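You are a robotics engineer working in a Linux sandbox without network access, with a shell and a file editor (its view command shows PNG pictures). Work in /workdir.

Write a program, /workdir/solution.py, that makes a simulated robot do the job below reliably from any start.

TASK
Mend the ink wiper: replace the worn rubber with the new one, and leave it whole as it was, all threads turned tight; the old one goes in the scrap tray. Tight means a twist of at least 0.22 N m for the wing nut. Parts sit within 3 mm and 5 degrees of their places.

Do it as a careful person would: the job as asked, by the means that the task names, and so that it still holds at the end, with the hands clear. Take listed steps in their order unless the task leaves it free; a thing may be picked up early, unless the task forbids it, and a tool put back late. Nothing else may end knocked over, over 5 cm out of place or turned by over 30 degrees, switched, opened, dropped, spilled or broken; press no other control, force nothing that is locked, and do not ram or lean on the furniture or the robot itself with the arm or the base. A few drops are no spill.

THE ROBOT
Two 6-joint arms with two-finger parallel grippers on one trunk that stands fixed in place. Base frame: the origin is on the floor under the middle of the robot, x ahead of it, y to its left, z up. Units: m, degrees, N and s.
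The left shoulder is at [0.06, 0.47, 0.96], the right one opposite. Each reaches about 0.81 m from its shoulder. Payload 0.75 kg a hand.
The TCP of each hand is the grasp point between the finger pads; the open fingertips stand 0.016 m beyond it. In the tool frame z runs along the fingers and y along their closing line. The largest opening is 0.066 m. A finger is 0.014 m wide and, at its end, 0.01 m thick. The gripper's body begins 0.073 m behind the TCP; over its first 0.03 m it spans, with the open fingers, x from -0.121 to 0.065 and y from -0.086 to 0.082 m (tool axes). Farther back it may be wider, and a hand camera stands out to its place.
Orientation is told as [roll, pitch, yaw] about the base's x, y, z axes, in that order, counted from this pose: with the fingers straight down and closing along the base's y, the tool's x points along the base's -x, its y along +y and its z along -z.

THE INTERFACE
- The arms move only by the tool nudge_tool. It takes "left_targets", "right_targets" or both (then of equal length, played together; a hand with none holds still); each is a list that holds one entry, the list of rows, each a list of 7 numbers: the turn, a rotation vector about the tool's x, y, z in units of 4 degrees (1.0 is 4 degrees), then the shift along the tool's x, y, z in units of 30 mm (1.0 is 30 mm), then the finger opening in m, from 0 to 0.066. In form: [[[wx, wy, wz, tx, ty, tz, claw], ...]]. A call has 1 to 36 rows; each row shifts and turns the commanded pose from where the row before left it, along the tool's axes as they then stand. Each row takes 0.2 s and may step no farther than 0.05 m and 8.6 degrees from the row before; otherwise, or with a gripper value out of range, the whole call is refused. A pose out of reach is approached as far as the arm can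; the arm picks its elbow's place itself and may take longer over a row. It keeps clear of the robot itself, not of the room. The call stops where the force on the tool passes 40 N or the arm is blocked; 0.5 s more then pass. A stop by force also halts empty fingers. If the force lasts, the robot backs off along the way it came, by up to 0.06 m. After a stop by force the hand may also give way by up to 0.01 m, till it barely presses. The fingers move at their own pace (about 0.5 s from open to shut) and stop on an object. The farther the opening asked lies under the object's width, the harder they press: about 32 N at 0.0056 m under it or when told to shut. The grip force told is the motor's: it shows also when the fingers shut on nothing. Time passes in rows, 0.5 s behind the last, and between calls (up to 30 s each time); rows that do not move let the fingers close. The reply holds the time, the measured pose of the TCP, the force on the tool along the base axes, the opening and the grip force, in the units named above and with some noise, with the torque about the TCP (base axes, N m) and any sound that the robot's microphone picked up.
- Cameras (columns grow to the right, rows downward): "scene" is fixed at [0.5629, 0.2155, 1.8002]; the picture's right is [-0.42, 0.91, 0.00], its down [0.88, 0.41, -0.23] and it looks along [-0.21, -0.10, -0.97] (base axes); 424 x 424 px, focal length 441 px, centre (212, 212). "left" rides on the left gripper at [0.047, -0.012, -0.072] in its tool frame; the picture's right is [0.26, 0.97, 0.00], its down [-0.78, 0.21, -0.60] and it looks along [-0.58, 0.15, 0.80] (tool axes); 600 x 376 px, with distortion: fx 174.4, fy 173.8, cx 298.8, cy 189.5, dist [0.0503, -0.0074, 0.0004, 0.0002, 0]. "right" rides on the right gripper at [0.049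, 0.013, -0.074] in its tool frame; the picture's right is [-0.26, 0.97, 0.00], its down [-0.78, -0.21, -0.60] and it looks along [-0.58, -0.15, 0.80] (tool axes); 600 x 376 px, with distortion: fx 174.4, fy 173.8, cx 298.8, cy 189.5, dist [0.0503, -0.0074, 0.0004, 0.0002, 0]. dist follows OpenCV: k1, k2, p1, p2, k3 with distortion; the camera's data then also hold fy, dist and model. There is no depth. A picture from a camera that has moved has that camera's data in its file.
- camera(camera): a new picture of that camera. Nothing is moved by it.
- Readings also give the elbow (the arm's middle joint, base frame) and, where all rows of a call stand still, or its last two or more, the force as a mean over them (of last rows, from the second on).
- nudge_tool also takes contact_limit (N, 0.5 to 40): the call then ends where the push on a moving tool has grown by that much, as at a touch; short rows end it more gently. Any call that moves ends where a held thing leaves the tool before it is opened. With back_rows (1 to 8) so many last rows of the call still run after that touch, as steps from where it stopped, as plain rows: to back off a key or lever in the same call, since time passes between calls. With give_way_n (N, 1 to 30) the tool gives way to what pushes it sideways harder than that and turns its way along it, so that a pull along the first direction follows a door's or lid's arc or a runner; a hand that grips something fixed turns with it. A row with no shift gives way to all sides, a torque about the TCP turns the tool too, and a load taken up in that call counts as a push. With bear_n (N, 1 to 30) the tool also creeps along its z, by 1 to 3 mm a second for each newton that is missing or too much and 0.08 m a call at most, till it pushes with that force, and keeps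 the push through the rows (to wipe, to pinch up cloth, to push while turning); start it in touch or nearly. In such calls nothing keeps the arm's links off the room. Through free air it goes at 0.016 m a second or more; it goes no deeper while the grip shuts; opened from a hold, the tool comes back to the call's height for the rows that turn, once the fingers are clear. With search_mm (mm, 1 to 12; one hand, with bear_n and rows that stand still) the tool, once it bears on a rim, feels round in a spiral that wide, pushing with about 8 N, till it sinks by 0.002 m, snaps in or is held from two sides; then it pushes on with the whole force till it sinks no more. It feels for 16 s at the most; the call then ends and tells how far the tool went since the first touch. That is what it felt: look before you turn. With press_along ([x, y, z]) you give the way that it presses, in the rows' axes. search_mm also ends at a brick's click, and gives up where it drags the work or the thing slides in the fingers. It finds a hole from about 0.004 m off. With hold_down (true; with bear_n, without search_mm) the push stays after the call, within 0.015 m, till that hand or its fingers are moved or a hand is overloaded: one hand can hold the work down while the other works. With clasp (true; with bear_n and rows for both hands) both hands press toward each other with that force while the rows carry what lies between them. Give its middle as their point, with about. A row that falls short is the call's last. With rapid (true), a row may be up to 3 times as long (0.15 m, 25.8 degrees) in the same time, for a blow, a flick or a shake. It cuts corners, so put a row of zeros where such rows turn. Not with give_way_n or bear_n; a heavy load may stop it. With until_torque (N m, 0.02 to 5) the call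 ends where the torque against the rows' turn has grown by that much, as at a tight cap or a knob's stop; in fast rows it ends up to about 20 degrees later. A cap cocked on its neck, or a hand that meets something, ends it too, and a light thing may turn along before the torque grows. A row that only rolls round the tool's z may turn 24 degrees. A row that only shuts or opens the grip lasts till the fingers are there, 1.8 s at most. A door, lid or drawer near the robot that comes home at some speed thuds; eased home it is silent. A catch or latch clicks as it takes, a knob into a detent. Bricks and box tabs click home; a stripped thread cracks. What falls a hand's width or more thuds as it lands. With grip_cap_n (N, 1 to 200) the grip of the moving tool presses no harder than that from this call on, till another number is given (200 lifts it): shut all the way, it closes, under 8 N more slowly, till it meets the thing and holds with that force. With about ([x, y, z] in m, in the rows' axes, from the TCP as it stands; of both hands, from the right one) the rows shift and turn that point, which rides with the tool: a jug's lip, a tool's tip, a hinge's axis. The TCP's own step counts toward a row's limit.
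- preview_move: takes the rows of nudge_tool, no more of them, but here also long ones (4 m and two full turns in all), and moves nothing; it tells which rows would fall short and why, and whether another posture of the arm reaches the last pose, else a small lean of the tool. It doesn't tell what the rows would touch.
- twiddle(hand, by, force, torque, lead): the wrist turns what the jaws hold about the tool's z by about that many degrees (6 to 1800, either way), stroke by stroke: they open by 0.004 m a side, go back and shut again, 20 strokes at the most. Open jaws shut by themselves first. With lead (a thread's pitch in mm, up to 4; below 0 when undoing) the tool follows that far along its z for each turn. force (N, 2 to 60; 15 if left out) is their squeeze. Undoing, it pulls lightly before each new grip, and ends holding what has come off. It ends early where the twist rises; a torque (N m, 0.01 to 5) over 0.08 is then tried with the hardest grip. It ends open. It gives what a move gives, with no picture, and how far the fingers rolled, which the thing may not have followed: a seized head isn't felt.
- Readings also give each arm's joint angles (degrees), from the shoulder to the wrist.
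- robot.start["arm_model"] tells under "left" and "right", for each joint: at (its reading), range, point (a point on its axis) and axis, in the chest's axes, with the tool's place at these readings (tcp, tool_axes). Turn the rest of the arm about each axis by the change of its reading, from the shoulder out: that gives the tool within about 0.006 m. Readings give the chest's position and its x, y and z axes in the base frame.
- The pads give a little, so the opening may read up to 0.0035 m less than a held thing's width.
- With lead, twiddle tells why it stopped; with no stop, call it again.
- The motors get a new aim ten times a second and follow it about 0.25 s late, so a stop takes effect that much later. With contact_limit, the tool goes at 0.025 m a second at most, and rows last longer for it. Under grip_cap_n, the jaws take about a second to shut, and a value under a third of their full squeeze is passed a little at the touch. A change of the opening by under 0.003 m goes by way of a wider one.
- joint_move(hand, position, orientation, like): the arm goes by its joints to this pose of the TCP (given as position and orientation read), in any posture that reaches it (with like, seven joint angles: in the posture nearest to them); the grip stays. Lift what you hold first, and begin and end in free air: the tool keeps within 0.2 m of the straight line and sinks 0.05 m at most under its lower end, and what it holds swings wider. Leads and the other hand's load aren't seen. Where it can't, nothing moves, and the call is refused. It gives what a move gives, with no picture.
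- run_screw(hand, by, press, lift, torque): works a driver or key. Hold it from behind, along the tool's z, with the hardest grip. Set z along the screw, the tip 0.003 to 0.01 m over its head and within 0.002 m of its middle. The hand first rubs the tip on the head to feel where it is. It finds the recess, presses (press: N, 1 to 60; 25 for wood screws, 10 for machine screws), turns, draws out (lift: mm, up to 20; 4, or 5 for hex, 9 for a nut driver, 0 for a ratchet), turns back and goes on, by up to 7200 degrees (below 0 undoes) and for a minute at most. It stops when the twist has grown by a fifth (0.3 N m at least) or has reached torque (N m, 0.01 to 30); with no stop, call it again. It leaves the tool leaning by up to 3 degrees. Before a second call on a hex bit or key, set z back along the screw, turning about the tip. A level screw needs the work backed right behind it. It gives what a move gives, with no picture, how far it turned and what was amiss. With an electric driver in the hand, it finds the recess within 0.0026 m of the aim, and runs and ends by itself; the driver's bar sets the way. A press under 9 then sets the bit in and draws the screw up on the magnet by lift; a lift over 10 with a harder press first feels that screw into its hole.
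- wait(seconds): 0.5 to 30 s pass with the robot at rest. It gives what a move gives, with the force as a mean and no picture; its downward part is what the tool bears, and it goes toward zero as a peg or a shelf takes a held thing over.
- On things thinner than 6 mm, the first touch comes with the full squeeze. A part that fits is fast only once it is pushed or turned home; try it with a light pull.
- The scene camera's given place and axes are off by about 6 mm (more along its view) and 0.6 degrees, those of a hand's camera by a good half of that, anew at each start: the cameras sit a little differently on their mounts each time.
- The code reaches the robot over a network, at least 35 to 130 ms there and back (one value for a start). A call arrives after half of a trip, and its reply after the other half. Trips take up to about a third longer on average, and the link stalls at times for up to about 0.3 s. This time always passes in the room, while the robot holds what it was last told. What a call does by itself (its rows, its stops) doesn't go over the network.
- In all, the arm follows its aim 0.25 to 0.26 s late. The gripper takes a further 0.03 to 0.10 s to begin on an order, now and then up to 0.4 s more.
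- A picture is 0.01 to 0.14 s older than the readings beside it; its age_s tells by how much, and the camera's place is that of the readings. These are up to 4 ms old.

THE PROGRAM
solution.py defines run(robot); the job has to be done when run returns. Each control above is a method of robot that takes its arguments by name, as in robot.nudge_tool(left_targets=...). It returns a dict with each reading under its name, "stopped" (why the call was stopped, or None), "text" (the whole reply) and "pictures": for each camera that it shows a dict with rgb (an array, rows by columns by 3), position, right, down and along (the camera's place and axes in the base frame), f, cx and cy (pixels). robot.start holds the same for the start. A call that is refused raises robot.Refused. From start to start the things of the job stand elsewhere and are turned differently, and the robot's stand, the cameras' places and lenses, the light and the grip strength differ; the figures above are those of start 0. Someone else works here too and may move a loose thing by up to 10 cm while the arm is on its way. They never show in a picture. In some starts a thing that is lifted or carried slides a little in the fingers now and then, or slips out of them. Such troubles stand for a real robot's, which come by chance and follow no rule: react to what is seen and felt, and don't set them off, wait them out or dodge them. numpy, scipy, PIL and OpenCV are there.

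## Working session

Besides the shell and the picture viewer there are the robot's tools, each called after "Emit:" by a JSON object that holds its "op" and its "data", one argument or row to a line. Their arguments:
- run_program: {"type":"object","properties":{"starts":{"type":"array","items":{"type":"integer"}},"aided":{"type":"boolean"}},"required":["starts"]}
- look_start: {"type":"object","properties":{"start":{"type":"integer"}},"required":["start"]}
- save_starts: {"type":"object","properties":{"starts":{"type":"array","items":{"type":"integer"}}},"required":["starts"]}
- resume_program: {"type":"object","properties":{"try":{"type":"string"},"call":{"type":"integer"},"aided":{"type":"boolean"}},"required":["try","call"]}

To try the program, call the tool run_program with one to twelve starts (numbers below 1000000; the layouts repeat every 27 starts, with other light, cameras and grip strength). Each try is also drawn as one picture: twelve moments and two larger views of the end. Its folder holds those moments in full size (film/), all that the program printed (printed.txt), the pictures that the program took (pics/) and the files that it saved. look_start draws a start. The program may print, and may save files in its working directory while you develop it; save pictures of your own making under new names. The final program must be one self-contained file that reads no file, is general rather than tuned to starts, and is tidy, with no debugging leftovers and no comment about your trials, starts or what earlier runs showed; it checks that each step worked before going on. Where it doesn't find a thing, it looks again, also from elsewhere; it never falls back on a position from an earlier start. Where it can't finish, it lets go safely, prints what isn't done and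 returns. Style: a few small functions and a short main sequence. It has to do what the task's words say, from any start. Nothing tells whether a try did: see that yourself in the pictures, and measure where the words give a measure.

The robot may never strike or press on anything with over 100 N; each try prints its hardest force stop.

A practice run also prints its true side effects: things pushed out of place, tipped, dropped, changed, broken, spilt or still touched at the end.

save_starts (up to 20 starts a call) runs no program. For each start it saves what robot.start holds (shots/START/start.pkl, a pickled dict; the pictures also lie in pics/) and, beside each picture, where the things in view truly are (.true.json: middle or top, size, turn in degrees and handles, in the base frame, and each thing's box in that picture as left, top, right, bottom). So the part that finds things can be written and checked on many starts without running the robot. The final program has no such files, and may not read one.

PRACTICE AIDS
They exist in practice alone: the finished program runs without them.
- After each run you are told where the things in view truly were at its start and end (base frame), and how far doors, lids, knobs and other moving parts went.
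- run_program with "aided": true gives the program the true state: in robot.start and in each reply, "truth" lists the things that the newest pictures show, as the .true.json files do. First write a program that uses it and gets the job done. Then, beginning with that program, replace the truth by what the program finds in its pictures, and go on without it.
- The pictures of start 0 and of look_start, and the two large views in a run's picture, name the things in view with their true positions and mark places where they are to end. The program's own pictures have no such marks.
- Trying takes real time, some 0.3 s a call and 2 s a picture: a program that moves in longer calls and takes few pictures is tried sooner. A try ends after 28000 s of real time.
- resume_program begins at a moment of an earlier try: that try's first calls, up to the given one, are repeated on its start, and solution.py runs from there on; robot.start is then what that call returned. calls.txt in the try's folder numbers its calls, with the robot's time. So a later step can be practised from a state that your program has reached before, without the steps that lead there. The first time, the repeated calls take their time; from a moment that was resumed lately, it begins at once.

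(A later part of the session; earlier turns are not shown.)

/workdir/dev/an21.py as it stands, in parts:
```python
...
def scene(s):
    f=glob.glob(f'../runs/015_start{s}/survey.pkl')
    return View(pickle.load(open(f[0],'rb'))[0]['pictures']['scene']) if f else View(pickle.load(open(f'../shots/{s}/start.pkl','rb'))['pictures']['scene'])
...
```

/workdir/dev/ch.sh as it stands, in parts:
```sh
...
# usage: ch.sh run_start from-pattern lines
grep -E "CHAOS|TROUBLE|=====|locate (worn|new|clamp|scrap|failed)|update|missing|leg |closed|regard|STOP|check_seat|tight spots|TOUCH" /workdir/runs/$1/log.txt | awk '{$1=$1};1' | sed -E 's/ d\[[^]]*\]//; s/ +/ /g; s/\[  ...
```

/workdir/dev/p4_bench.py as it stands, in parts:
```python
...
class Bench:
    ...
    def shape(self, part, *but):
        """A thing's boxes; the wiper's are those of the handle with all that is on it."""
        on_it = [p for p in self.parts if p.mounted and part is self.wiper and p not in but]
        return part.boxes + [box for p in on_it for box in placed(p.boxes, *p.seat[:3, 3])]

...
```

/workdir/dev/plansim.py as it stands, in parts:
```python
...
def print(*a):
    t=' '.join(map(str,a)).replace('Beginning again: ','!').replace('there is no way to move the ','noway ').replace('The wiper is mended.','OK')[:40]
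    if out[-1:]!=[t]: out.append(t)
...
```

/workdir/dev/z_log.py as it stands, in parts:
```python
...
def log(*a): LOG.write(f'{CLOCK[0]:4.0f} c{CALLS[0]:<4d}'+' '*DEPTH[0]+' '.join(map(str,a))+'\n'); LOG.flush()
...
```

Emit:
{"op": "run_program", "data": {
  "starts": [55,57,58,64,68,70,71,74,75,77,78,79],
  "aided": true
}}

```text
start 55: the program ran to its end; ended at 1525 s after 1366 calls; force stops 0; side effects: none; picture: runs/029_start55/film.png
truly, at the start (base frame, m): wiper handle middle [0.432, 0.018, 0.767], turned -35.0 degrees; new rubber middle [0.289, 0.233, 0.769], turned -122.0 degrees; clamp bar middle [0.418, -0.002, 0.772], turned -35.0 degrees; wing nut middle [0.373, 0.03, 0.785], turned -35.0 degrees; wing nut middle [0.463, -0.033, 0.785], turned -35.0 degrees; worn rubber middle [0.412, -0.011, 0.764], turned -35.0 degrees; tray top [0.351, -0.257, 0.754], turned -104.0 degrees; spares board middle [0.333, 0.253, 0.759], turned -103.0 degrees; scrap tray middle [0.351, -0.257, 0.765], turned -104.0 degrees; foam offcut middle [0.585, 0.244, 0.752]; flowered cloth middle [0.593, 0.312, 0.753]; cloth scrap middle [0.476, 0.408, 0.751]; rubber band middle [0.408, -0.431, 0.751], turned -90.0 degrees; jar lid middle [0.514, -0.476, 0.813], turned -90.0 degrees
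truly, at the end (base frame, m): wiper handle middle [0.43, 0.021, 0.767], turned -34.0 degrees; new rubber middle [0.411, -0.008, 0.764], turned -34.0 degrees; clamp bar middle [0.418, 0.001, 0.772], turned -34.0 degrees; wing nut middle [0.372, 0.033, 0.785], turned 159.0 degrees; wing nut middle [0.463, -0.029, 0.785], turned -96.0 degrees; worn rubber middle [0.35, -0.263, 0.758], turned -14.0 degrees; tray top [0.351, -0.257, 0.754], turned -104.0 degrees; bottle cap middle [0.504, -0.603, 0.89], turned -162.0 degrees; cardboard sheet middle [0.325, -0.59, 0.752], turned -90.0 degrees; masking tape wad middle [0.382, -0.565, 0.758], turned -115.0 degrees; rubber band middle [0.43, -0.505, 0.754], turned -90.0 degrees; rubber band middle [0.408, -0.431, 0.751], turned -90.0 degrees; rubber band middle [0.432, -0.501, 0.752], turned -90.0 degrees; rubber band middle [0.439, -0.5, 0.755], turned -90.0 degrees; rubber band middle [0.438, -0.499, 0.751], turned -90.0 degrees; cardboard disc middle [0.433, -0.56, 0.751], turned -90.0 degrees
The wiper is mended.

start 57: the program ran to its end; ended at 1591 s after 1509 calls; force stops 0; side effects: none; picture: runs/029_start57/film.png
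truly, at the start (base frame, m): wiper handle middle [0.406, 0.033, 0.767], turned -75.0 degrees; new rubber middle [0.418, 0.33, 0.772], turned -117.0 degrees; clamp bar middle [0.383, 0.027, 0.772], turned -75.0 degrees; wing nut middle [0.369, 0.08, 0.785], turned -75.0 degrees; wing nut middle [0.397, -0.026, 0.785], turned -75.0 degrees; worn rubber middle [0.372, 0.024, 0.764], turned -75.0 degrees; tray top [0.43, -0.169, 0.754], turned -77.0 degrees; spares board middle [0.405, 0.332, 0.759], turned -85.0 degrees; scrap tray middle [0.43, -0.169, 0.765], turned -77.0 degrees; rubber band middle [0.458, -0.331, 0.751], turned -90.0 degrees; cord offcut middle [0.511, -0.332, 0.752]; foam offcut middle [0.635, 0.344, 0.752]; jar lid middle [0.564, -0.376, 0.813], turned -90.0 degrees; flowered cloth middle [0.643, 0.411, 0.753]; cloth scrap middle [0.526, 0.508, 0.751]; rubber band middle [0.489, -0.4, 0.755], turned -90.0 degrees
truly, at the end (base frame, m): wiper handle middle [0.401, 0.028, 0.767], turned -76.0 degrees; new rubber middle [0.367, 0.02, 0.764], turned -76.0 degrees; clamp bar middle [0.378, 0.022, 0.772], turned -76.0 degrees; wing nut middle [0.383, 0.105, 0.776], turned 124.0 degrees; wing nut middle [0.525, -0.265, 0.759], turned 45.0 degrees; worn rubber middle [0.424, -0.172, 0.758], turned -167.0 degrees; tray top [0.43, -0.169, 0.754], turned -77.0 degrees; cardboard sheet middle [0.375, -0.49, 0.752], turned -90.0 degrees; masking tape wad middle [0.432, -0.465, 0.758], turned -115.0 degrees; bottle cap middle [0.554, -0.503, 0.89], turned -162.0 degrees; rubber band middle [0.486, -0.513, 0.752], turned -90.0 degrees; masking tape wad middle [0.494, -0.529, 0.759], turned -138.0 degrees; cardboard disc middle [0.483, -0.46, 0.751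], turned -90.0 degrees; rubber band middle [0.495, -0.517, 0.751], turned -90.0 degrees; ink bottle middle [0.554, -0.503, 0.822], turned -162.0 degrees; spares board middle [0.407, 0.329, 0.759], turned -84.0 degrees
Beginning again: the wing nut does not get to its place
Beginning again: the wing nut does not sit in the fingers as it should
Beginning again: the wing nut met something on its way down
Beginning again: the wing nut met something on its way down
Beginning again: the wing nut met something on its way down
Beginning again: the left arm was stopped: stopped in row 1 (left hand): the held thing left the tool; the commanded pose is now the measured one
Beginning again: the wing nut is not where it was
Beginning again: the wing nut is not where it was
Beginning again: the wing nut is not where it was
Beginning again: there is no way to move the wing nut
Stopped: the work on the wing nut keeps failing. Not done: fasten wing nut, fasten wing nut, throw_out worn rubber

start 58: the program ran to its end; ended at 1384 s after 1201 calls; force stops 0; side effects: none; picture: runs/029_start58/film.png
truly, at the start (base frame, m): wiper handle middle [0.408, 0.033, 0.767], turned -75.0 degrees; new rubber middle [0.469, 0.241, 0.772], turned -48.0 degrees; clamp bar middle [0.385, 0.027, 0.772], turned -75.0 degrees; wing nut middle [0.371, 0.08, 0.785], turned -75.0 degrees; wing nut middle [0.4, -0.026, 0.785], turned -75.0 degrees; worn rubber middle [0.374, 0.024, 0.764], turned -75.0 degrees; tray top [0.443, -0.182, 0.754], turned -82.0 degrees; spares board middle [0.455, 0.326, 0.759], turned -104.0 degrees; scrap tray middle [0.443, -0.182, 0.765], turned -82.0 degrees; foam offcut middle [0.685, 0.344, 0.752]
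truly, at the end (base frame, m): wiper handle middle [0.403, 0.038, 0.767], turned -78.0 degrees; new rubber middle [0.369, 0.031, 0.764], turned -78.0 degrees; clamp bar middle [0.38, 0.033, 0.772], turned -78.0 degrees; wing nut middle [0.369, 0.087, 0.785], turned 52.0 degrees; wing nut middle [0.392, -0.021, 0.785], turned 88.0 degrees; worn rubber middle [0.442, -0.186, 0.758], turned -172.0 degrees; tray top [0.443, -0.182, 0.754], turned -82.0 degrees; cardboard sheet middle [0.425, -0.49, 0.752], turned -90.0 degrees; masking tape wad middle [0.482, -0.465, 0.758], turned -115.0 degrees; bottle cap middle [0.604, -0.503, 0.89], turned -162.0 degrees; rubber band middle [0.536, -0.513, 0.752], turned -90.0 degrees; cardboard disc middle [0.533, -0.46, 0.751], turned -90.0 degrees; masking tape wad middle [0.544, -0.529, 0.759], turned -138.0 degrees; spares board middle [0.455, 0.326, 0.759], turned -104.0 degrees; rubber band middle [0.53, -0.405, 0.754], turned -90.0 degrees; rubber band middle [0.532, -0.401, 0.752], turned -90.0 degrees
The wiper is mended.

start 64: the program ran to its end; ended at 1496 s after 1370 calls; force stops 0; side effects: none; picture: runs/029_start64/film.png
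truly, at the start (base frame, m): wiper handle middle [0.404, 0.165, 0.767], turned -93.0 degrees; new rubber middle [0.384, 0.393, 0.768], turned 83.0 degrees; clamp bar middle [0.381, 0.166, 0.772], turned -93.0 degrees; wing nut middle [0.383, 0.221, 0.785], turned -93.0 degrees; wing nut middle [0.378, 0.111, 0.785], turned -93.0 degrees; worn rubber middle [0.369, 0.167, 0.764], turned -93.0 degrees; tray top [0.465, -0.055, 0.754], turned -84.0 degrees; scrap tray middle [0.465, -0.055, 0.765], turned -84.0 degrees; spares board middle [0.452, 0.407, 0.759], turned -78.0 degrees; rubber band middle [0.509, -0.281, 0.751], turned -90.0 degrees; cord offcut middle [0.561, -0.282, 0.752]; rubber band middle [0.532, -0.351, 0.752], turned -90.0 degrees; rubber band middle [0.538, -0.349, 0.751], turned -90.0 degrees; foam offcut middle [0.685, 0.394, 0.752]; cloth scrap middle [0.576, 0.558, 0.751]; flowered cloth middle [0.693, 0.461, 0.753]
truly, at the end (base frame, m): wiper handle middle [0.403, 0.159, 0.767], turned -95.0 degrees; new rubber middle [0.368, 0.162, 0.764], turned -94.0 degrees; clamp bar middle [0.379, 0.161, 0.772], turned -94.0 degrees; wing nut middle [0.384, 0.216, 0.785], turned 85.0 degrees; wing nut middle [0.375, 0.106, 0.785], turned 152.0 degrees; worn rubber middle [0.461, -0.051, 0.758], turned -174.0 degrees; tray top [0.465, -0.055, 0.754], turned -84.0 degrees; cardboard sheet middle [0.425, -0.44, 0.752], turned -90.0 degrees; spares board middle [0.452, 0.407, 0.759], turned -78.0 degrees; masking tape wad middle [0.482, -0.415, 0.758], turned -115.0 degrees; masking tape wad middle [0.544, -0.479, 0.759], turned -138.0 degrees; ink bottle middle [0.604, -0.453, 0.822], turned -162.0 degrees; rubber band middle [0.532, -0.351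, 0.752], turned -90.0 degrees; cloth scrap middle [0.576, 0.558, 0.751]; rubber band middle [0.538, -0.349, 0.751], turned -90.0 degrees; bottle cap middle [0.672, -0.495, 0.89], turned -162.0 degrees
The wiper is mended.

start 68: the program ran to its end; ended at 1368 s after 1193 calls; force stops 0; side effects: none; picture: runs/029_start68/film.png
truly, at the start (base frame, m): wiper handle middle [0.432, -0.008, 0.767], turned -113.0 degrees; new rubber middle [0.436, 0.32, 0.768], turned -129.0 degrees; clamp bar middle [0.41, 0.001, 0.772], turned -113.0 degrees; wing nut middle [0.431, 0.051, 0.785], turned -113.0 degrees; wing nut middle [0.389, -0.05, 0.785], turned -113.0 degrees; worn rubber middle [0.399, 0.005, 0.764], turned -113.0 degrees; tray top [0.478, -0.192, 0.754], turned -83.0 degrees; scrap tray middle [0.478, -0.192, 0.765], turned -83.0 degrees; spares board middle [0.436, 0.301, 0.759], turned -84.0 degrees; rubber band middle [0.508, -0.381, 0.751], turned -90.0 degrees
truly, at the end (base frame, m): wiper handle middle [0.433, -0.012, 0.767], turned -115.0 degrees; new rubber middle [0.401, 0.002, 0.764], turned -115.0 degrees; clamp bar middle [0.412, -0.003, 0.772], turned -115.0 degrees; wing nut middle [0.434, 0.048, 0.785], turned 75.0 degrees; wing nut middle [0.388, -0.052, 0.785], turned 79.0 degrees; worn rubber middle [0.475, -0.193, 0.758], turned -174.0 degrees; tray top [0.478, -0.192, 0.754], turned -83.0 degrees; cardboard sheet middle [0.425, -0.54, 0.752], turned -90.0 degrees; masking tape wad middle [0.482, -0.515, 0.758], turned -115.0 degrees; bottle cap middle [0.604, -0.553, 0.89], turned -162.0 degrees; rubber band middle [0.53, -0.455, 0.754], turned -90.0 degrees; cardboard disc middle [0.533,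 -0.51, 0.751], turned -90.0 degrees; rubber band middle [0.532, -0.451, 0.752], turned -90.0 degrees; rubber band middle [0.508, -0.381, 0.751], turned -90.0 degrees; rubber band middle [0.539, -0.45, 0.755], turned -90.0 degrees; rubber band middle [0.536, -0.563, 0.752], turned -90.0 degrees
The wiper is mended.

start 70: the program ran to its end; ended at 1458 s after 1280 calls; force stops 0; side effects: none; picture: runs/029_start70/film.png
truly, at the start (base frame, m): wiper handle middle [0.423, 0.038, 0.767], turned -43.0 degrees; new rubber middle [0.341, 0.282, 0.769], turned 94.0 degrees; clamp bar middle [0.407, 0.021, 0.772], turned -43.0 degrees; wing nut middle [0.367, 0.058, 0.785], turned -43.0 degrees; wing nut middle [0.448, -0.016, 0.785], turned -43.0 degrees; worn rubber middle [0.4, 0.012, 0.764], turned -43.0 degrees; tray top [0.41, -0.178, 0.754], turned -106.0 degrees; scrap tray middle [0.41, -0.178, 0.765], turned -106.0 degrees; spares board middle [0.382, 0.313, 0.759], turned -97.0 degrees; rubber band middle [0.458, -0.381, 0.751], turned -90.0 degrees; cord offcut middle [0.511, -0.382, 0.752]; jar lid middle [0.564, -0.426, 0.813], turned -90.0 degrees; foam offcut middle [0.635, 0.294, 0.752]; rubber band middle [0.489, -0.45, 0.755], turned -90.0 degrees; rubber band middle [0.482, -0.451, 0.752], turned -90.0 degrees; pigment jar middle [0.564, -0.426, 0.784], turned -90.0 degrees
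truly, at the end (base frame, m): wiper handle middle [0.423, 0.042, 0.767], turned -39.0 degrees; new rubber middle [0.401, 0.015, 0.764], turned -40.0 degrees; clamp bar middle [0.408, 0.024, 0.772], turned -39.0 degrees; wing nut middle [0.366, 0.059, 0.785], turned -48.0 degrees; wing nut middle [0.451, -0.011, 0.785], turned -132.0 degrees; worn rubber middle [0.407, -0.178, 0.758], turned -15.0 degrees; tray top [0.409, -0.179, 0.754], turned -106.0 degrees; cardboard sheet middle [0.375, -0.54, 0.752], turned -90.0 degrees; masking tape wad middle [0.432, -0.515, 0.758], turned -115.0 degrees; bottle cap middle [0.554, -0.553, 0.89], turned -162.0 degrees; spares board middle [0.382, 0.313, 0.759], turned -97.0 degrees; cardboard disc middle [0.483, -0.51, 0.751], turned -90.0 degrees; rubber band middle [0.486, -0.563, 0.752], turned -90.0 degrees; masking tape wad middle [0.494, -0.579, 0.759], turned -138.0 degrees; rubber band middle [0.458, -0.381, 0.751], turned -90.0 degrees; ink bottle middle [0.554, -0.553, 0.822], turned -162.0 degrees
The wiper is mended.

start 71: the program ran to its end; ended at 1662 s after 1415 calls; force stops 0; side effects: none; picture: runs/029_start71/film.png
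truly, at the start (base frame, m): wiper handle middle [0.496, 0.107, 0.767], turned -65.0 degrees; new rubber middle [0.448, 0.448, 0.769], turned -152.0 degrees; clamp bar middle [0.474, 0.097, 0.772], turned -65.0 degrees; wing nut middle [0.451, 0.147, 0.785], turned -65.0 degrees; wing nut middle [0.498, 0.047, 0.785], turned -65.0 degrees; worn rubber middle [0.464, 0.092, 0.764], turned -65.0 degrees; tray top [0.467, -0.146, 0.754], turned -73.0 degrees; scrap tray middle [0.467, -0.146, 0.765], turned -73.0 degrees; spares board middle [0.454, 0.355, 0.759], turned -96.0 degrees; rubber band middle [0.508, -0.331, 0.751], turned -90.0 degrees; cord offcut middle [0.561, -0.332, 0.752]; foam offcut middle [0.685, 0.344, 0.752]; cloth scrap middle [0.576, 0.508, 0.751]; flowered cloth middle [0.693, 0.411, 0.753]
truly, at the end (base frame, m): wiper handle middle [0.498, 0.115, 0.767], turned -62.0 degrees; new rubber middle [0.467, 0.099, 0.764], turned -62.0 degrees; clamp bar middle [0.478, 0.104, 0.772], turned -62.0 degrees; wing nut middle [0.452, 0.152, 0.785], turned 118.0 degrees; wing nut middle [0.503, 0.055, 0.785], turned -91.0 degrees; worn rubber middle [0.468, -0.147, 0.758], turned -163.0 degrees; tray top [0.467, -0.146, 0.754], turned -73.0 degrees; cardboard sheet middle [0.425, -0.49, 0.752], turned -90.0 degrees; masking tape wad middle [0.482, -0.465, 0.758], turned -115.0 degrees; bottle cap middle [0.604, -0.503, 0.89], turned -162.0 degrees; spares board middle [0.453, 0.355, 0.759], turned -95.0 degrees; rubber band middle [0.536, -0.513, 0.752], turned -90.0 degrees; cardboard disc middle [0.533, -0.46, 0.751], turned -90.0 degrees; masking tape wad middle [0.544, -0.529, 0.759], turned -138.0 degrees; rubber band middle [0.53, -0.405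, 0.754], turned -90.0 degrees; rubber band middle [0.532, -0.401, 0.752], turned -90.0 degrees
Beginning again: the left arm was stopped: stopped in row 3 (left hand): the held thing left the tool; the commanded pose is now the measured one
Beginning again: the wing nut is not where it was
The wiper is mended.

start 74: the program ran to its end; ended at 1531 s after 1243 calls; force stops 0; side effects: none; picture: runs/029_start74/film.png
truly, at the start (base frame, m): wiper handle middle [0.433, 0.079, 0.767], turned -90.0 degrees; new rubber middle [0.326, 0.322, 0.77], turned -91.0 degrees; clamp bar middle [0.409, 0.079, 0.772], turned -90.0 degrees; wing nut middle [0.409, 0.134, 0.785], turned -90.0 degrees; wing nut middle [0.409, 0.024, 0.785], turned -90.0 degrees; worn rubber middle [0.398, 0.079, 0.764], turned -90.0 degrees; tray top [0.398, -0.176, 0.754], turned -91.0 degrees; scrap tray middle [0.398, -0.176, 0.765], turned -91.0 degrees; spares board middle [0.362, 0.36, 0.759], turned -96.0 degrees; rubber band middle [0.458, -0.331, 0.751], turned -90.0 degrees; cord offcut middle [0.511, -0.332, 0.752]; foam offcut middle [0.635, 0.344, 0.752]; cloth scrap middle [0.526, 0.508, 0.751]; flowered cloth middle [0.643, 0.411, 0.753]; jar lid middle [0.564, -0.376, 0.813], turned -90.0 degrees; rubber band middle [0.489, -0.4, 0.755], turned -90.0 degrees
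truly, at the end (base frame, m): wiper handle middle [0.433, 0.074, 0.767], turned -92.0 degrees; new rubber middle [0.398, 0.075, 0.764], turned -92.0 degrees; clamp bar middle [0.409, 0.074, 0.772], turned -92.0 degrees; wing nut middle [0.411, 0.129, 0.785], turned 85.0 degrees; wing nut middle [0.407, 0.02, 0.785], turned 159.0 degrees; worn rubber middle [0.401, -0.178, 0.758], turned -179.0 degrees; tray top [0.399, -0.176, 0.754], turned -91.0 degrees; cardboard sheet middle [0.375, -0.49, 0.752], turned -90.0 degrees; spares board middle [0.362, 0.36, 0.759], turned -96.0 degrees; masking tape wad middle [0.432, -0.465, 0.758], turned -115.0 degrees; bottle cap middle [0.554, -0.503, 0.89], turned -162.0 degrees; rubber band middle [0.486, -0.513, 0.752], turned -90.0 degrees; masking tape wad middle [0.494, -0.529, 0.759], turned -138.0 degrees; cardboard disc middle [0.483, -0.46, 0.751], turned -90.0 degrees; rubber band middle [0.48, -0.405, 0.754], turned -90.0 degrees; ink bottle middle [0.554, -0.503, 0.822], turned -162.0 degrees
The wiper is mended.

start 75: the program ran to its end; ended at 861 s after 758 calls; force stops 0; side effects: none; picture: runs/029_start75/film.png
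truly, at the start (base frame, m): wiper handle middle [0.508, -0.063, 0.767], turned -104.0 degrees; new rubber middle [0.425, 0.225, 0.768], turned -117.0 degrees; clamp bar middle [0.485, -0.057, 0.772], turned -104.0 degrees; wing nut middle [0.498, -0.004, 0.785], turned -104.0 degrees; wing nut middle [0.472, -0.111, 0.785], turned -104.0 degrees; worn rubber middle [0.474, -0.055, 0.764], turned -104.0 degrees; tray top [0.462, -0.297, 0.754], turned -73.0 degrees; spares board middle [0.435, 0.205, 0.759], turned -83.0 degrees; cloth scrap middle [0.576, 0.358, 0.751]; foam offcut middle [0.685, 0.194, 0.752]; flowered cloth middle [0.693, 0.261, 0.753]; scrap tray middle [0.462, -0.297, 0.765], turned -73.0 degrees
truly, at the end (base frame, m): wiper handle middle [0.381, -0.013, 0.767], turned -89.0 degrees; new rubber middle [0.436, 0.025, 0.772], turned 94.0 degrees; clamp bar middle [0.473, -0.138, 0.754], turned -178.0 degrees; wing nut middle [0.562, 0.251, 0.759], turned 85.0 degrees; wing nut middle [0.383, -0.183, 0.759], turned 2.0 degrees; worn rubber middle [0.46, -0.302, 0.758], turned -163.0 degrees; tray top [0.462, -0.297, 0.754], turned -73.0 degrees; cardboard sheet middle [0.425, -0.64, 0.752], turned -90.0 degrees; masking tape wad middle [0.482, -0.615, 0.758], turned -115.0 degrees; rubber band middle [0.53, -0.555, 0.754], turned -90.0 degrees; rubber band middle [0.532, -0.551, 0.752], turned -90.0 degrees; rubber band middle [0.539, -0.55, 0.755], turned -90.0 degrees; bottle cap middle [0.604, -0.653, 0.89], turned -162.0 degrees; rubber band middle [0.538, -0.549, 0.751], turned -90.0 degrees; cardboard disc middle [0.533, -0.61, 0.751], turned -90.0 degrees; scrap tray middle [0.462, -0.297, 0.765], turned -73.0 degrees
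Beginning again: the right arm was stopped: stopped in row 10 (right hand): the held thing left the tool; the commanded pose is now the measured one
Beginning again: the scrap tray is not where it was
Beginning again: the scrap tray is not where it was
Beginning again: there is no way to move the worn rubber
Beginning again: the wiper is not where it was
Beginning again: the left arm cannot reach [ 0.4 -0.   0.8]
Beginning again: there is no way to move the new rubber
Beginning again: there is no way to move the new rubber
Beginning again: there is no way to move the new rubber
Beginning again: there is no way to move the new rubber
Beginning again: there is no way to move the new rubber
Beginning again: there is no way to move the new rubber
Beginning again: there is no way to move the new rubber
Beginning again: there is no way to move the new rubber
Stopped: the work on the new rubber keeps failing. Not done: fit new rubber, fit clamp bar, fasten wing nut, fasten wing nut, throw_out worn rubber
While withdrawing: there is no way to move the new rubber

start 77: the program ran to its end; ended at 1515 s after 1345 calls; force stops 0; side effects: none; picture: runs/029_start77/film.png
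truly, at the start (base frame, m): wiper handle middle [0.431, -0.103, 0.767], turned -42.0 degrees; new rubber middle [0.458, 0.165, 0.769], turned -86.0 degrees; clamp bar middle [0.416, -0.12, 0.772], turned -42.0 degrees; wing nut middle [0.375, -0.084, 0.785], turned -42.0 degrees; wing nut middle [0.457, -0.157, 0.785], turned -42.0 degrees; worn rubber middle [0.408, -0.129, 0.764], turned -42.0 degrees; tray top [0.454, -0.328, 0.754], turned -86.0 degrees; scrap tray middle [0.454, -0.328, 0.765], turned -86.0 degrees; spares board middle [0.438, 0.196, 0.759], turned -101.0 degrees; rubber band middle [0.508, -0.481, 0.751], turned -90.0 degrees; cord offcut middle [0.561, -0.482, 0.752]; jar lid middle [0.614, -0.526, 0.813], turned -90.0 degrees; pigment jar middle [0.614, -0.526, 0.784], turned -90.0 degrees; masking tape wad middle [0.482, -0.615, 0.758], turned -115.0 degrees; cardboard sheet middle [0.425, -0.64, 0.752], turned -90.0 degrees; foam offcut middle [0.685, 0.194, 0.752]
truly, at the end (base frame, m): wiper handle middle [0.432, -0.104, 0.767], turned -44.0 degrees; new rubber middle [0.408, -0.129, 0.764], turned -44.0 degrees; clamp bar middle [0.416, -0.121, 0.772], turned -44.0 degrees; wing nut middle [0.376, -0.083, 0.785], turned 52.0 degrees; wing nut middle [0.455, -0.159, 0.785], turned -109.0 degrees; worn rubber middle [0.454, -0.328, 0.758], turned -176.0 degrees; tray top [0.454, -0.328, 0.754], turned -86.0 degrees; cardboard sheet middle [0.425, -0.64, 0.752], turned -90.0 degrees; masking tape wad middle [0.482, -0.615, 0.758], turned -115.0 degrees; rubber band middle [0.508, -0.481, 0.751], turned -90.0 degrees; scrap tray middle [0.454, -0.328, 0.765], turned -86.0 degrees; rubber band middle [0.53, -0.555, 0.754], turned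 -90.0 degrees; rubber band middle [0.532, -0.551, 0.752], turned -90.0 degrees; rubber band middle [0.539, -0.55, 0.755], turned -90.0 degrees; rubber band middle [0.538, -0.549, 0.751], turned -90.0 degrees; bottle cap middle [0.604, -0.653, 0.89], turned -162.0 degrees
Beginning again: the new rubber does not sit in the fingers as it should
Beginning again: the new rubber does not sit in the fingers as it should
The wiper is mended.

start 78: the program ran to its end; ended at 1416 s after 1270 calls; force stops 0; side effects: none; picture: runs/029_start78/film.png
truly, at the start (base frame, m): wiper handle middle [0.483, 0.07, 0.767], turned -87.0 degrees; new rubber middle [0.418, 0.308, 0.768], turned 120.0 degrees; clamp bar middle [0.46, 0.069, 0.772], turned -87.0 degrees; wing nut middle [0.457, 0.124, 0.785], turned -87.0 degrees; wing nut middle [0.462, 0.014, 0.785], turned -87.0 degrees; worn rubber middle [0.448, 0.069, 0.764], turned -87.0 degrees; tray top [0.408, -0.184, 0.754], turned -105.0 degrees; spares board middle [0.387, 0.308, 0.759], turned -105.0 degrees; foam offcut middle [0.635, 0.294, 0.752]; flowered cloth middle [0.643, 0.362, 0.753]; scrap tray middle [0.408, -0.184, 0.765], turned -105.0 degrees; cloth scrap middle [0.526, 0.458, 0.751]
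truly, at the end (base frame, m): wiper handle middle [0.357, 0.01, 0.767], turned -88.0 degrees; new rubber middle [0.323, 0.009, 0.764], turned -88.0 degrees; clamp bar middle [0.334, 0.009, 0.772], turned -88.0 degrees; wing nut middle [0.332, 0.064, 0.785], turned 106.0 degrees; wing nut middle [0.317, -0.274, 0.759], turned 0.0 degrees; worn rubber middle [0.407, -0.185, 0.758], turned -15.0 degrees; tray top [0.408, -0.184, 0.754], turned -105.0 degrees; cardboard sheet middle [0.375, -0.54, 0.752], turned -90.0 degrees; masking tape wad middle [0.433, -0.515, 0.758], turned -115.0 degrees; cardboard disc middle [0.483, -0.51, 0.751], turned -90.0 degrees; spares board middle [0.387, 0.308, 0.759], turned -105.0 degrees; rubber band middle [0.48, -0.455, 0.754], turned -90.0 degrees; rubber band middle [0.482, -0.451, 0.752], turned -90.0 degrees; rubber band middle [0.489, -0.45, 0.755], turned -90.0 degrees; rubber band middle [0.488, -0.449, 0.751], turned -90.0 degrees; rubber band middle [0.459, -0.381, 0.751], turned -90.0 degrees
Beginning again: the wing nut is not where it was
Beginning again: the wing nut does not get to its place
Beginning again: the wing nut is not where it was
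Beginning again: the wing nut is not where it was
Beginning again: the wing nut does not get to its place
Beginning again: the wing nut is not where it was
Beginning again: the wing nut is not where it was
Beginning again: the wing nut is not where it was
Beginning again: the wing nut is not where it was
Beginning again: the fingers did not close on the wing nut
Stopped: the work on the wing nut keeps failing. Not done: fasten wing nut, throw_out worn rubber

start 79: the program ran to its end; ended at 1085 s after 964 calls; force stops 0; side effects: none; picture: runs/029_start79/film.png
truly, at the start (base frame, m): wiper handle middle [0.543, 0.116, 0.767], turned -71.0 degrees; new rubber middle [0.394, 0.346, 0.771], turned 139.0 degrees; clamp bar middle [0.521, 0.109, 0.772], turned -71.0 degrees; wing nut middle [0.503, 0.16, 0.785], turned -71.0 degrees; wing nut middle [0.539, 0.057, 0.785], turned -71.0 degrees; worn rubber middle [0.51, 0.105, 0.764], turned -71.0 degrees; tray top [0.465, -0.125, 0.754], turned -94.0 degrees; spares board middle [0.433, 0.402, 0.759], turned -97.0 degrees; scrap tray middle [0.465, -0.125, 0.765], turned -94.0 degrees; foam offcut middle [0.685, 0.394, 0.752]; cloth scrap middle [0.576, 0.558, 0.751]; flowered cloth middle [0.693, 0.461, 0.753]; rubber band middle [0.509, -0.281, 0.751], turned -90.0 degrees
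truly, at the end (base frame, m): wiper handle middle [0.317, 0.175, 0.767], turned 163.0 degrees; new rubber middle [0.327, 0.208, 0.764], turned 163.0 degrees; clamp bar middle [0.324, 0.198, 0.772], turned 163.0 degrees; wing nut middle [0.377, 0.181, 0.787], turned 1.0 degrees; wing nut middle [0.375, -0.223, 0.759], turned 1.0 degrees; worn rubber middle [0.462, -0.13, 0.758], turned 179.0 degrees; tray top [0.464, -0.127, 0.754], turned -93.0 degrees; cardboard sheet middle [0.425, -0.44, 0.752], turned -90.0 degrees; spares board middle [0.433, 0.404, 0.759], turned -98.0 degrees; masking tape wad middle [0.544, -0.479, 0.759], turned -138.0 degrees; cloth scrap middle [0.576, 0.558, 0.751]; bottle cap middle [0.672, -0.495, 0.89], turned -162.0 degrees; rubber band middle [0.509, -0.281, 0.751], turned -90.0 degrees
Beginning again: a wing nut is not on its stud
Beginning again: the wiper is not where it was
Beginning again: the wing nut met something on its way down
Beginning again: the wiper is not where it was
Beginning again: the wing nut met something on its way down
Beginning again: the wiper is not where it was
Beginning again: the wing nut met something on its way down
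Beginning again: the wiper is not where it was
Beginning again: the wing nut met something on its way down
Beginning again: the wiper is not where it was
Stopped: the work on the wing nut keeps failing. Not done: fasten wing nut, fasten wing nut, throw_out worn rubber
While withdrawing: the wing nut met something on its way down
```

```bash
cd /workdir/dev; cat > lg.sh <<'E'
#!/bin/bash
# usage: lg.sh run_start from to [width] [exclude-regex]
awk '{$1=$1};1' /workdir/runs/$1/log.txt | sed -E 's/ d\[[^]]*\]//; s/ b\[[^]]*\]//; s/ +/ /g; s/\[ /[/g; s/ \]/]/g; s/\.([] ])/\1/g' | cut -d' ' -f2- | awk -v a=$2 -v b=$3 '{c=substr($1,2)+0} c>=a && c<=b' | grep -vE "${5:-XXXX}" | cut -c1-${4:-150}
E
chmod +x lg.sh; grep -E "=====|TROUBLE" ../runs/029_start57/log.txt | awk '{$1=$1};1' | cut -c1-110 | head -14; grep -n "fasten" ../runs/029_start57/log.txt | head -1
```

```text
10 c5 ===== put_by wing nut0
218 c191 ===== put_by wing nut1
433 c383 ===== put_by clamp bar
491 c433 ===== remove worn rubber
565 c494 ===== fit new rubber
631 c560 ===== fit clamp bar
706 c630 ===== fasten wing nut0
1291 c1233 TROUBLE the wing nut does not sit in the fingers as it should
1369 c1309 TROUBLE the wing nut met something on its way down
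1408 c1347 TROUBLE the wing nut met something on its way down
1490 c1427 TROUBLE the wing nut met something on its way down
1510 c1451 TROUBLE the left arm was stopped: stopped in row 1 (left hand): the held thing left the tool; the c
1531 c1468 TROUBLE the wing nut is not where it was
1548 c1479 TROUBLE the wing nut is not where it was
229: 706 c630 ===== fasten wing nut0
```

```bash
cd /workdir/dev; ./lg.sh 029_start57 630 800 175 "^c[0-9]+ (survey|examine|let_go|approach)" | head -70
```

```text
c630 locate clamp bar [-1 -1.8 0.2 -1 0.4 -0.6] s0.98 n206 k4 [371.2 16.6 767.3 -76.4] clamp[378 23 772]y-76.0t0
c630 locate wiper [-0.5 -1.8 -1 -0.1 0.2 -0.6] s0.95 n334 k2
c630 check_seat -> True [-0.6 -0.2 18.3 -1.4 -0.4 -0.1] true [0.5 1 22 0]t0
c630 ===== fasten wing nut0
c636 locate wing nut0 [-0.1 1.7 0 0 0 -1.7] s0.83 n189 k1 [313.4 221.3 750 133.4] wing[318 231 759]y133.0t0 wing[525 -265 759]y45.0t0
c636 leg left g0.0 [358.5 69.6 782.5 76.5] True
c636 take left wing nut0 g0.0
c638 locate wing nut0 [-0.7 -0.4 0 0 0 1.7] s0.79 n321 k1 [314.1 221 750 135.1] wing[318 231 759]y133.0t0 wing[525 -265 759]y45.0t0
c640 locate wing nut0 [0.7 -0.8 0 0 0 -0] s0.80 n514 k1 [314.2 222.1 750 135.1] wing[318 231 759]y133.0t0 wing[525 -265 759]y45.0t0
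c653 creep 44.6>22.1 of 8.0 TOUCH [-0.2 0.5 -0.1] tilt0.4
c655 creep 16.0>20.9 of 20.0 [0.1 -0.4 -0.1] tilt0.2
c670 closed w31.9 [0.5 -0 21.6]
c674 creep 21.6>32.4 of 31.6 [0 -0.5 -0] tilt0.2
c675 regard [-0.5 1 -0 0 -0 -3.4] s0.69 n654 k1 rel [-211.7 -9.3 11.3 -0.2 0.2 -152.5] true [-216.6 -5.7 20 -151]t4 [315.5 73.9 9 121]t0
c675 leg left g0.0 [358.5 69.6 782.5 76.5] True
c675 start_nut left
c678 locate wiper [0.9 0.1 -5.2 -0.5 -0.6 0.6] s0.90 n243 k2
c678 regard [0.2 0.4 0 0 -0 -0.6] s0.67 n634 k1 rel [-58 -1.4 72.8 -0.3 0.9 -141] true [-62.1 2.1 74 -137]t4 [315.5 73.9 9 121]t0
c680 locate wiper [0.3 0.8 0.2 0 -0 0.3] s0.85 n222 k2
c680 regard [-0.4 -0.2 -0 -0 0 2.3] s0.69 n652 k1 rel [-54.3 0.1 51 0.3 -0.1 -137.9] true [-58.7 3.3 52 -136]t3 [315.5 73.9 9 121]t0
c686 locate wiper [0 0.1 0 0 -0 0.1] s0.91 n228 k2
c686 regard [0.2 0 -0 0 -0 -0] s0.68 n641 k1 rel [-53.8 0.9 42.6 0.3 -0 -139.7] true [-57.5 4.1 44 -138]t3 [315.5 73.9 9 121]t0
c692 creep 63.5>62.4 of 48.1 TOUCH [0.3 0.2 0.2] tilt0.3
c693 locate wiper [0.4 0.1 -0.5 0.2 0.1 0] s0.90 n226 k2
c693 regard [-0 -0 0 -0 -0 -0] s0.67 n636 k1 rel [-55.3 -0.2 41.7 -0.3 -0.4 -140.1] true [-58.7 3.3 43 -138]t4 [315.5 73.9 9 121]t0
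c697 creep 62.8>70.6 of 70.8 [0.1 -0.2 -0.1] tilt0.6
c697 leg left g0.0 [315 225 750 0] False
c697 lay left
c703 creep 34.2>28.2 of 9.1 TOUCH [-0.1 1 0] tilt0.1
c703 release lead 0.48 T -0.12 F [-1.6, 1.8, 18.7] w 0.0317
c710 creep 28.2>45.1 of 44.2 [-0.1 -0.3 -0.2] tilt0.6
c712 locate wing nut0 [0 -5.6 0 0 0 0.6] s0.77 n281 k1 [315 218.4 750 0.6] wing[319 228 759]y0.0t0 wing[525 -265 759]y45.0t0
c714 locate wing nut0 [-0.4 -0 0 0 0 1.1] s0.81 n195 k1 [314.7 218.4 750 1.7] wing[319 228 759]y0.0t0 wing[525 -265 759]y45.0t0
c714 leg left g0.0 [359 68.1 782.5 77.5] True
c714 take left wing nut0 g0.0
c716 locate wing nut0 [0.8 0.2 0 0 0 -0.6] s0.77 n316 k1 [315.4 218.6 750 1.1] wing[319 228 759]y0.0t0 wing[525 -265 759]y45.0t0
c718 locate wing nut0 [0 0.8 0 0 0 0] s0.74 n489 k1 [315.4 219.4 750 1.1] wing[319 228 759]y0.0t0 wing[525 -265 759]y45.0t0
c731 creep 44.3>22.1 of 8.0 TOUCH [-0.1 0 -0.3] tilt0.5
c733 creep 16.0>20.7 of 20.0 [0.3 0.2 0] tilt0.1
c744 closed w32.3 [0.3 1 20.2]
c748 creep 20.2>31.8 of 30.2 [-1 0.2 -0.1] tilt0.4
c749 regard [-1.4 0.5 -0 -0 -0 1.7] s0.72 n678 k1 rel [-216.6 -3 11.1 0.6 -0.3 76.7] true [-213.2 -4.5 22 76]t2 [315.5 73.9 9 121]t0
c749 leg left g0.0 [359 68.1 782.5 77.5] True
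c749 start_nut left
c752 locate wiper [-0.4 -0.7 -5.4 -0.4 -0.1 -0.4] s0.87 n243 k2
c752 regard [0.1 0.4 0 0 0 -0] s0.73 n687 k1 rel [-55.2 -0.5 72.8 -0.2 0.5 -135.5] true [-58.9 2.4 76 -135]t1 [315.5 73.9 9 121]t0
c754 locate wiper [0.3 0.7 0.2 0 -0 0.3] s0.89 n237 k2
c754 regard [-0.1 -0.1 0 -0 0 1.7] s0.74 n705 k1 rel [-53.6 -0.4 52.3 0.5 0.3 -134.6] true [-56.7 2.9 55 -136]t2 [315.5 73.9 9 121]t0
c758 locate wiper [0.1 0.1 0.1 0.1 -0 0.1] s0.87 n230 k2
c758 regard [0 -0 0 -0 -0 -0] s0.75 n705 k1 rel [-55 0.4 44.4 0.4 -0.1 -136.1] true [-57.7 3.1 47 -137]t2 [315.5 73.9 9 121]t0
c762 creep 65.1>60.0 of 47.7 TOUCH [-0.4 0.2 0.1] tilt0.1
c763 locate wiper [0.2 0.3 -0.7 0.5 0.3 0.1] s0.90 n231 k2
c763 regard [-0 0.1 -0 0 -0 -0] s0.74 n697 k1 rel [-54.9 0.4 39.7 0.7 -0.8 -136.1] true [-58 2.1 43 -137]t2 [315.3 72.9 9 121]t0
c768 creep 60.4>69.8 of 68.4 [-0.9 0 -0] tilt0.6
c768 leg left g0.0 [315 225 750 0] False
c768 lay left
c775 creep 34.4>25.0 of 8.7 TOUCH [0.4 -0 0.1] tilt0.3
c775 release lead 0.36 T -0.02 F [-1.6, 2.9, 19.7] w 0.0323
c781 creep 25.4>41.1 of 41.4 [-0.3 -0.3 0.3] tilt0.4
c783 locate wing nut0 [-0.6 -4.6 0 0 0 -2.3] s0.77 n283 k1 [313.9 220.6 750 -2.4] wing[319 230 759]y-4.0t0 wing[525 -265 759]y45.0t0
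c785 locate wing nut0 [0.1 -0.8 0 0 0 -0] s0.81 n193 k1 [314 219.7 750 -2.4] wing[319 230 759]y-4.0t0 wing[525 -265 759]y45.0t0
c785 leg left g0.0 [359.3 67.9 782.5 77.7] True
c785 take left wing nut0 g0.0
c787 locate wing nut0 [0.2 0.8 0 0 0 0] s0.75 n304 k1 [314.2 220.5 750 -2.4] wing[319 230 759]y-4.0t0 wing[525 -265 759]y45.0t0
c789 locate wing nut0 [0.5 1.1 0 0 0 -0.6] s0.74 n480 k1 [314.8 221.6 750 -3] wing[319 230 759]y-4.0t0 wing[525 -265 759]y45.0t0
c800 creep 44.4>21.3 of 8.0 TOUCH [0.1 -0.9 -0.3] tilt0.7
```

```bash
cd /workdir/dev; for s in 55 57 58 64 68 70 71 74 75 77 78 79; do echo "$s: $(grep -E 'update spares|missing.*spares' ../runs/029_start$s/log.txt | awk '{$1=$1};1' | sed -E 's/ +/ /g; s/\[ /[/g' | cut -c1-100 | head -2 | tr '\n' '|')"; done; python show.py 029_start57 640 656 686 693
```

```text
55: 10 c5 update spares board [316.1 245. 750. -104. ] spares[333. 253. 759.]y-103.0t0|
57: 10 c5 update spares board [376. 471.8 750. -84. ] spares[405. 332. 759.]y-85.0t0|
58: 10 c5 update spares board [445.5 310.1 750. -104. ] spares[455. 326. 759.]y-104.0t0|
64: 9 c5 update spares board [430. 396. 750. -76.] spares[452. 407. 759.]y-78.0t0|
68: 10 c5 update spares board [426. 283.2 750. -84. ] spares[436. 301. 759.]y-84.0t0|
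70: 10 c5 update spares board [382. 308. 750. -96.] spares[382. 313. 759.]y-97.0t0|
71: 10 c5 update spares board [435.8 349.8 750. -96. ] spares[454. 355. 759.]y-96.0t0|
74: 9 c5 update spares board [367.8 369.8 750. -96. ] spares[362. 360. 759.]y-96.0t0|
75: 10 c5 update spares board [443.6 210.3 750. -80. ] spares[435. 205. 759.]y-83.0t0|
77: 9 c5 update spares board [420. 183.7 750. -100. ]|
78: 9 c5 update spares board [373.9 331. 750. -104. ] spares[387. 308. 759.]y-105.0t0|
79: 9 c5 missing spares board|9 c6 missing spares board|
```

View /workdir/dev/a.png

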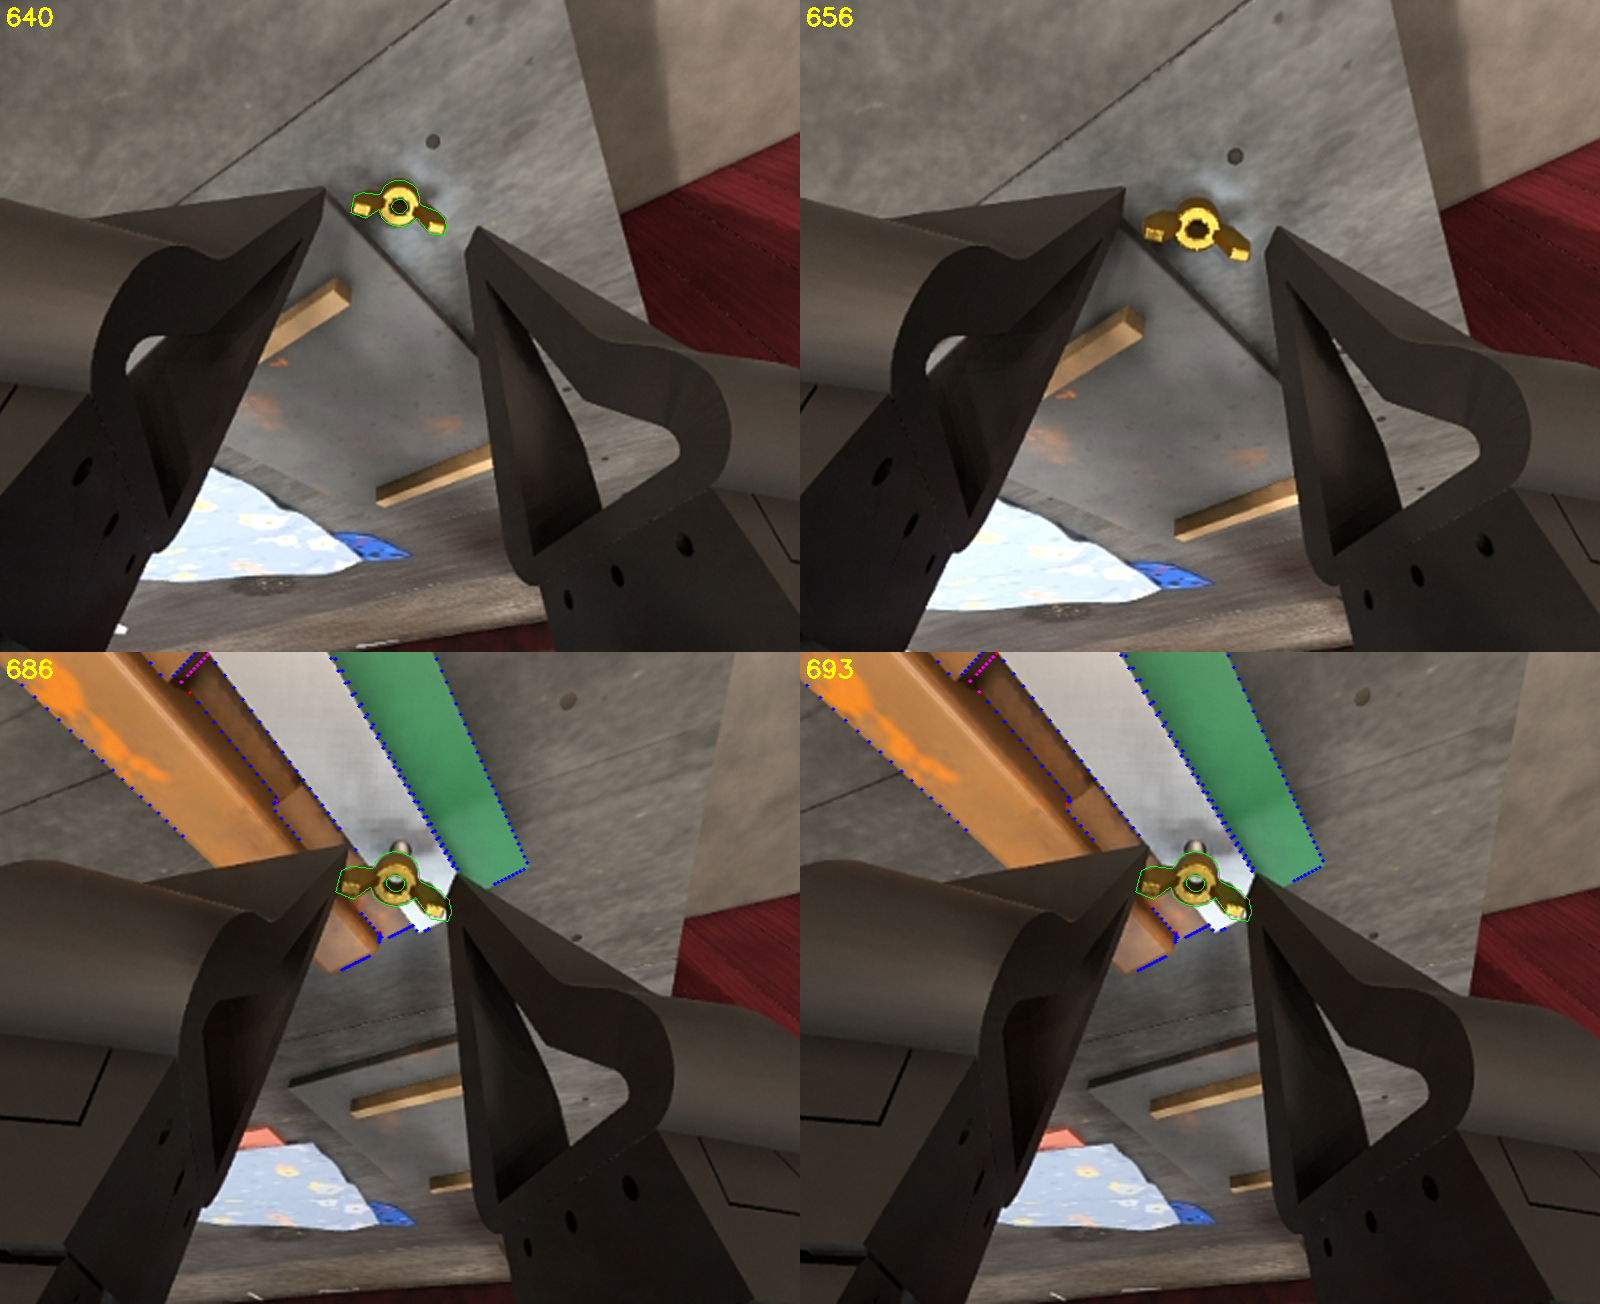

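```bash
cd /workdir/dev; grep -E "=====|TROUBLE" ../runs/029_start78/log.txt | awk '{$1=$1};1' | cut -c1-110 | tail -12 | head -5;  c=$(grep "fasten wing nut1" ../runs/029_start78/log.txt | head -1 | awk '{print substr($2,2)}'); ./lg.sh 029_start78 $c $((c+75)) 175 "^c[0-9]+ (survey|let_go|approach)" | tail -n +4 | head -36; grep -E "lay |locate wing nut1" ../runs/029_start78/log.txt | head -4 | awk '{$1=$1};1' | cut -c1-200
```

```text
586 c522 ===== fit new rubber
661 c590 ===== fit clamp bar
772 c710 ===== fasten wing nut0
1084 c973 ===== fasten wing nut1
1104 c990 TROUBLE the wing nut is not where it was
c976 examine wing nut1
c978 locate wing nut1 [-22.5 -14.8 0 0 0 60.8] s1.00 n367 k1 [310.5 -412.3 750 74.8] wing[332 64 785]y106.0t0 wing[317 -274 759]y0.0t0
c978 leg right g0.0 [344.3 -29.4 782.5 81.6] True
c978 take right wing nut1 g0.0
c980 locate wing nut1 [18.8 2.8 0 0 0 -2.8] s1.00 n534 k1 [312.7 -393.4 750 72] wing[332 64 785]y106.0t0 wing[317 -274 759]y0.0t0
c980 examine wing nut1
c982 locate wing nut1 [-29 -6.8 0 0 0 2.8] s1.00 n333 k1 [310.2 -423.1 750 74.8] wing[332 64 785]y106.0t0 wing[317 -274 759]y0.0t0
c982 leg right g0.0 [344.3 -29.4 782.5 81.6] True
c982 take right wing nut1 g0.0
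c984 locate wing nut1 [10.9 0.8 0 0 0 -4.9] s1.01 n513 k1 [312.3 -412.3 750 69.9] wing[332 64 785]y106.0t0 wing[317 -274 759]y0.0t0
c987 locate wing nut1 [-11 -13.2 0 0 0 -20.3] s1.00 n751 k1 [320.9 -427.1 750 49.6] wing[332 64 785]y106.0t0 wing[317 -274 759]y0.0t0
c987 examine wing nut1
c990 locate failed wing nut1 s-1.00 n-363 k10
c990 TROUBLE the wing nut is not where it was
c990 free_hands
c997 update wing nut1 [329.4 -392.2 750 10.5] wing[332 64 785]y106.0t0 wing[317 -274 759]y0.0t0
c997 missing scrap tray
c997 examine wing nut1
c999 locate wing nut1 [-20.9 -13 0 -0 -0 -110.6] s1.00 n360 k1 [311.2 -408.7 750 -100.1] wing[332 64 785]y106.0t0 wing[317 -274 759]y0.0t0
c999 leg right g0.0 [344.3 -29.4 782.5 81.6] True
c999 take right wing nut1 g0.0
c1001 locate wing nut1 [-14.1 -1.5 0 0 0 -0.8] s1.00 n521 k1 [312.1 -394.6 750 -100.9] wing[332 64 785]y106.0t0 wing[317 -274 759]y0.0t0
c1001examine wing nut1
c1003 locate wing nut1 [22.3 3.8 0 0 0 3.6] s1.01 n334 k1 [311.6 -417.2 750 -97.3] wing[332 64 785]y106.0t0 wing[317 -274 759]y0.0t0
c1003leg right g0.0 [344.3 -29.4 782.5 81.6] True
c1003take right wing nut1 g0.0
c1005 locate wing nut1 [-22.5 -1.5 0 0 0 12.9] s1.00 n543 k1 [313 -394.6 750 -84.4] wing[332 64 785]y106.0t0 wing[317 -274 759]y0.0t0
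c1005examine wing nut1
c1007 locate wing nut1 [25.1 -5.4 0 0 0 -18.3] s1.00 n335 k1 [310.1 -420.2 750 -102.7] wing[332 64 785]y106.0t0 wing[317 -274 759]y0.0t0
c1007leg right g0.0 [344.3 -29.4 782.5 81.6] True
c1007take right wing nut1 g0.0
c1009 locate wing nut1 [-25.5 -3.5 0 0 0 8.6] s1.00 n558 k1 [312.3 -394.6 750 -94.1] wing[332 64 785]y106.0t0 wing[317 -274 759]y0.0t0
c1009examine wing nut1
c1011 locate wing nut1 [30.5 -0.1 0 0 0 -17.5] s1.00 n338 k1 [310.1 -425 750 -111.6] wing[332 64 785]y106.0t0 wing[317 -274 759]y0.0t0
c1011leg right g0.0 [344.3 -29.4 782.5 81.6] True
c1011take right wing nut1 g0.0
46 c41 lay left
243 c220 lay left
444 c395 lay right
459 c410 locate wing nut1 [-1.1 1.4 0. 0. 0. 0. ] s0.83 n407 k1 [ 313.8 -253.7 750. -0. ] wing[314. 176. 759.]y5.0t0 wing[ 317. -274. 759.]y0.0t0
```

```bash
cd /workdir/dev; ./lg.sh 029_start78 973 976 175; python show.py 029_start78 410 978; python - <<'E'
import cv2,numpy as np,glob
a=cv2.imread('/workdir/dev/a.png'); fs=sorted(glob.glob('/workdir/runs/029_start78/pics/*scene.png'),key=lambda p:int(p.split('/')[-1].split('_')[0])); print([f.split('/')[-1][:-10] for f in fs])
b=cv2.imread([f for f in fs if int(f.split('/')[-1].split('_')[0])>975][0]); b=cv2.resize(b,(a.shape[0],a.shape[0]))
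cv2.imwrite('/workdir/dev/a.png',cv2.resize(np.hstack([a,b]),None,fx=.85,fy=.85,interpolation=cv2.INTER_AREA))
E
```

```text
c973 ===== fasten wing nut1
c973 survey wiper wing nut1
c976 update wing nut1 [328.8 -392.5 750 14] wing[332 64 785]y106.0t0 wing[317 -274 759]y0.0t0
c976 missing scrap tray
c976 examine wing nut1
['000', '006', '007', '273', '457', '509', '573', '643', '765', '1033', '1054', '1097', '1125', '1149', '1189', '1210', '1236', '1257', '1281']
```

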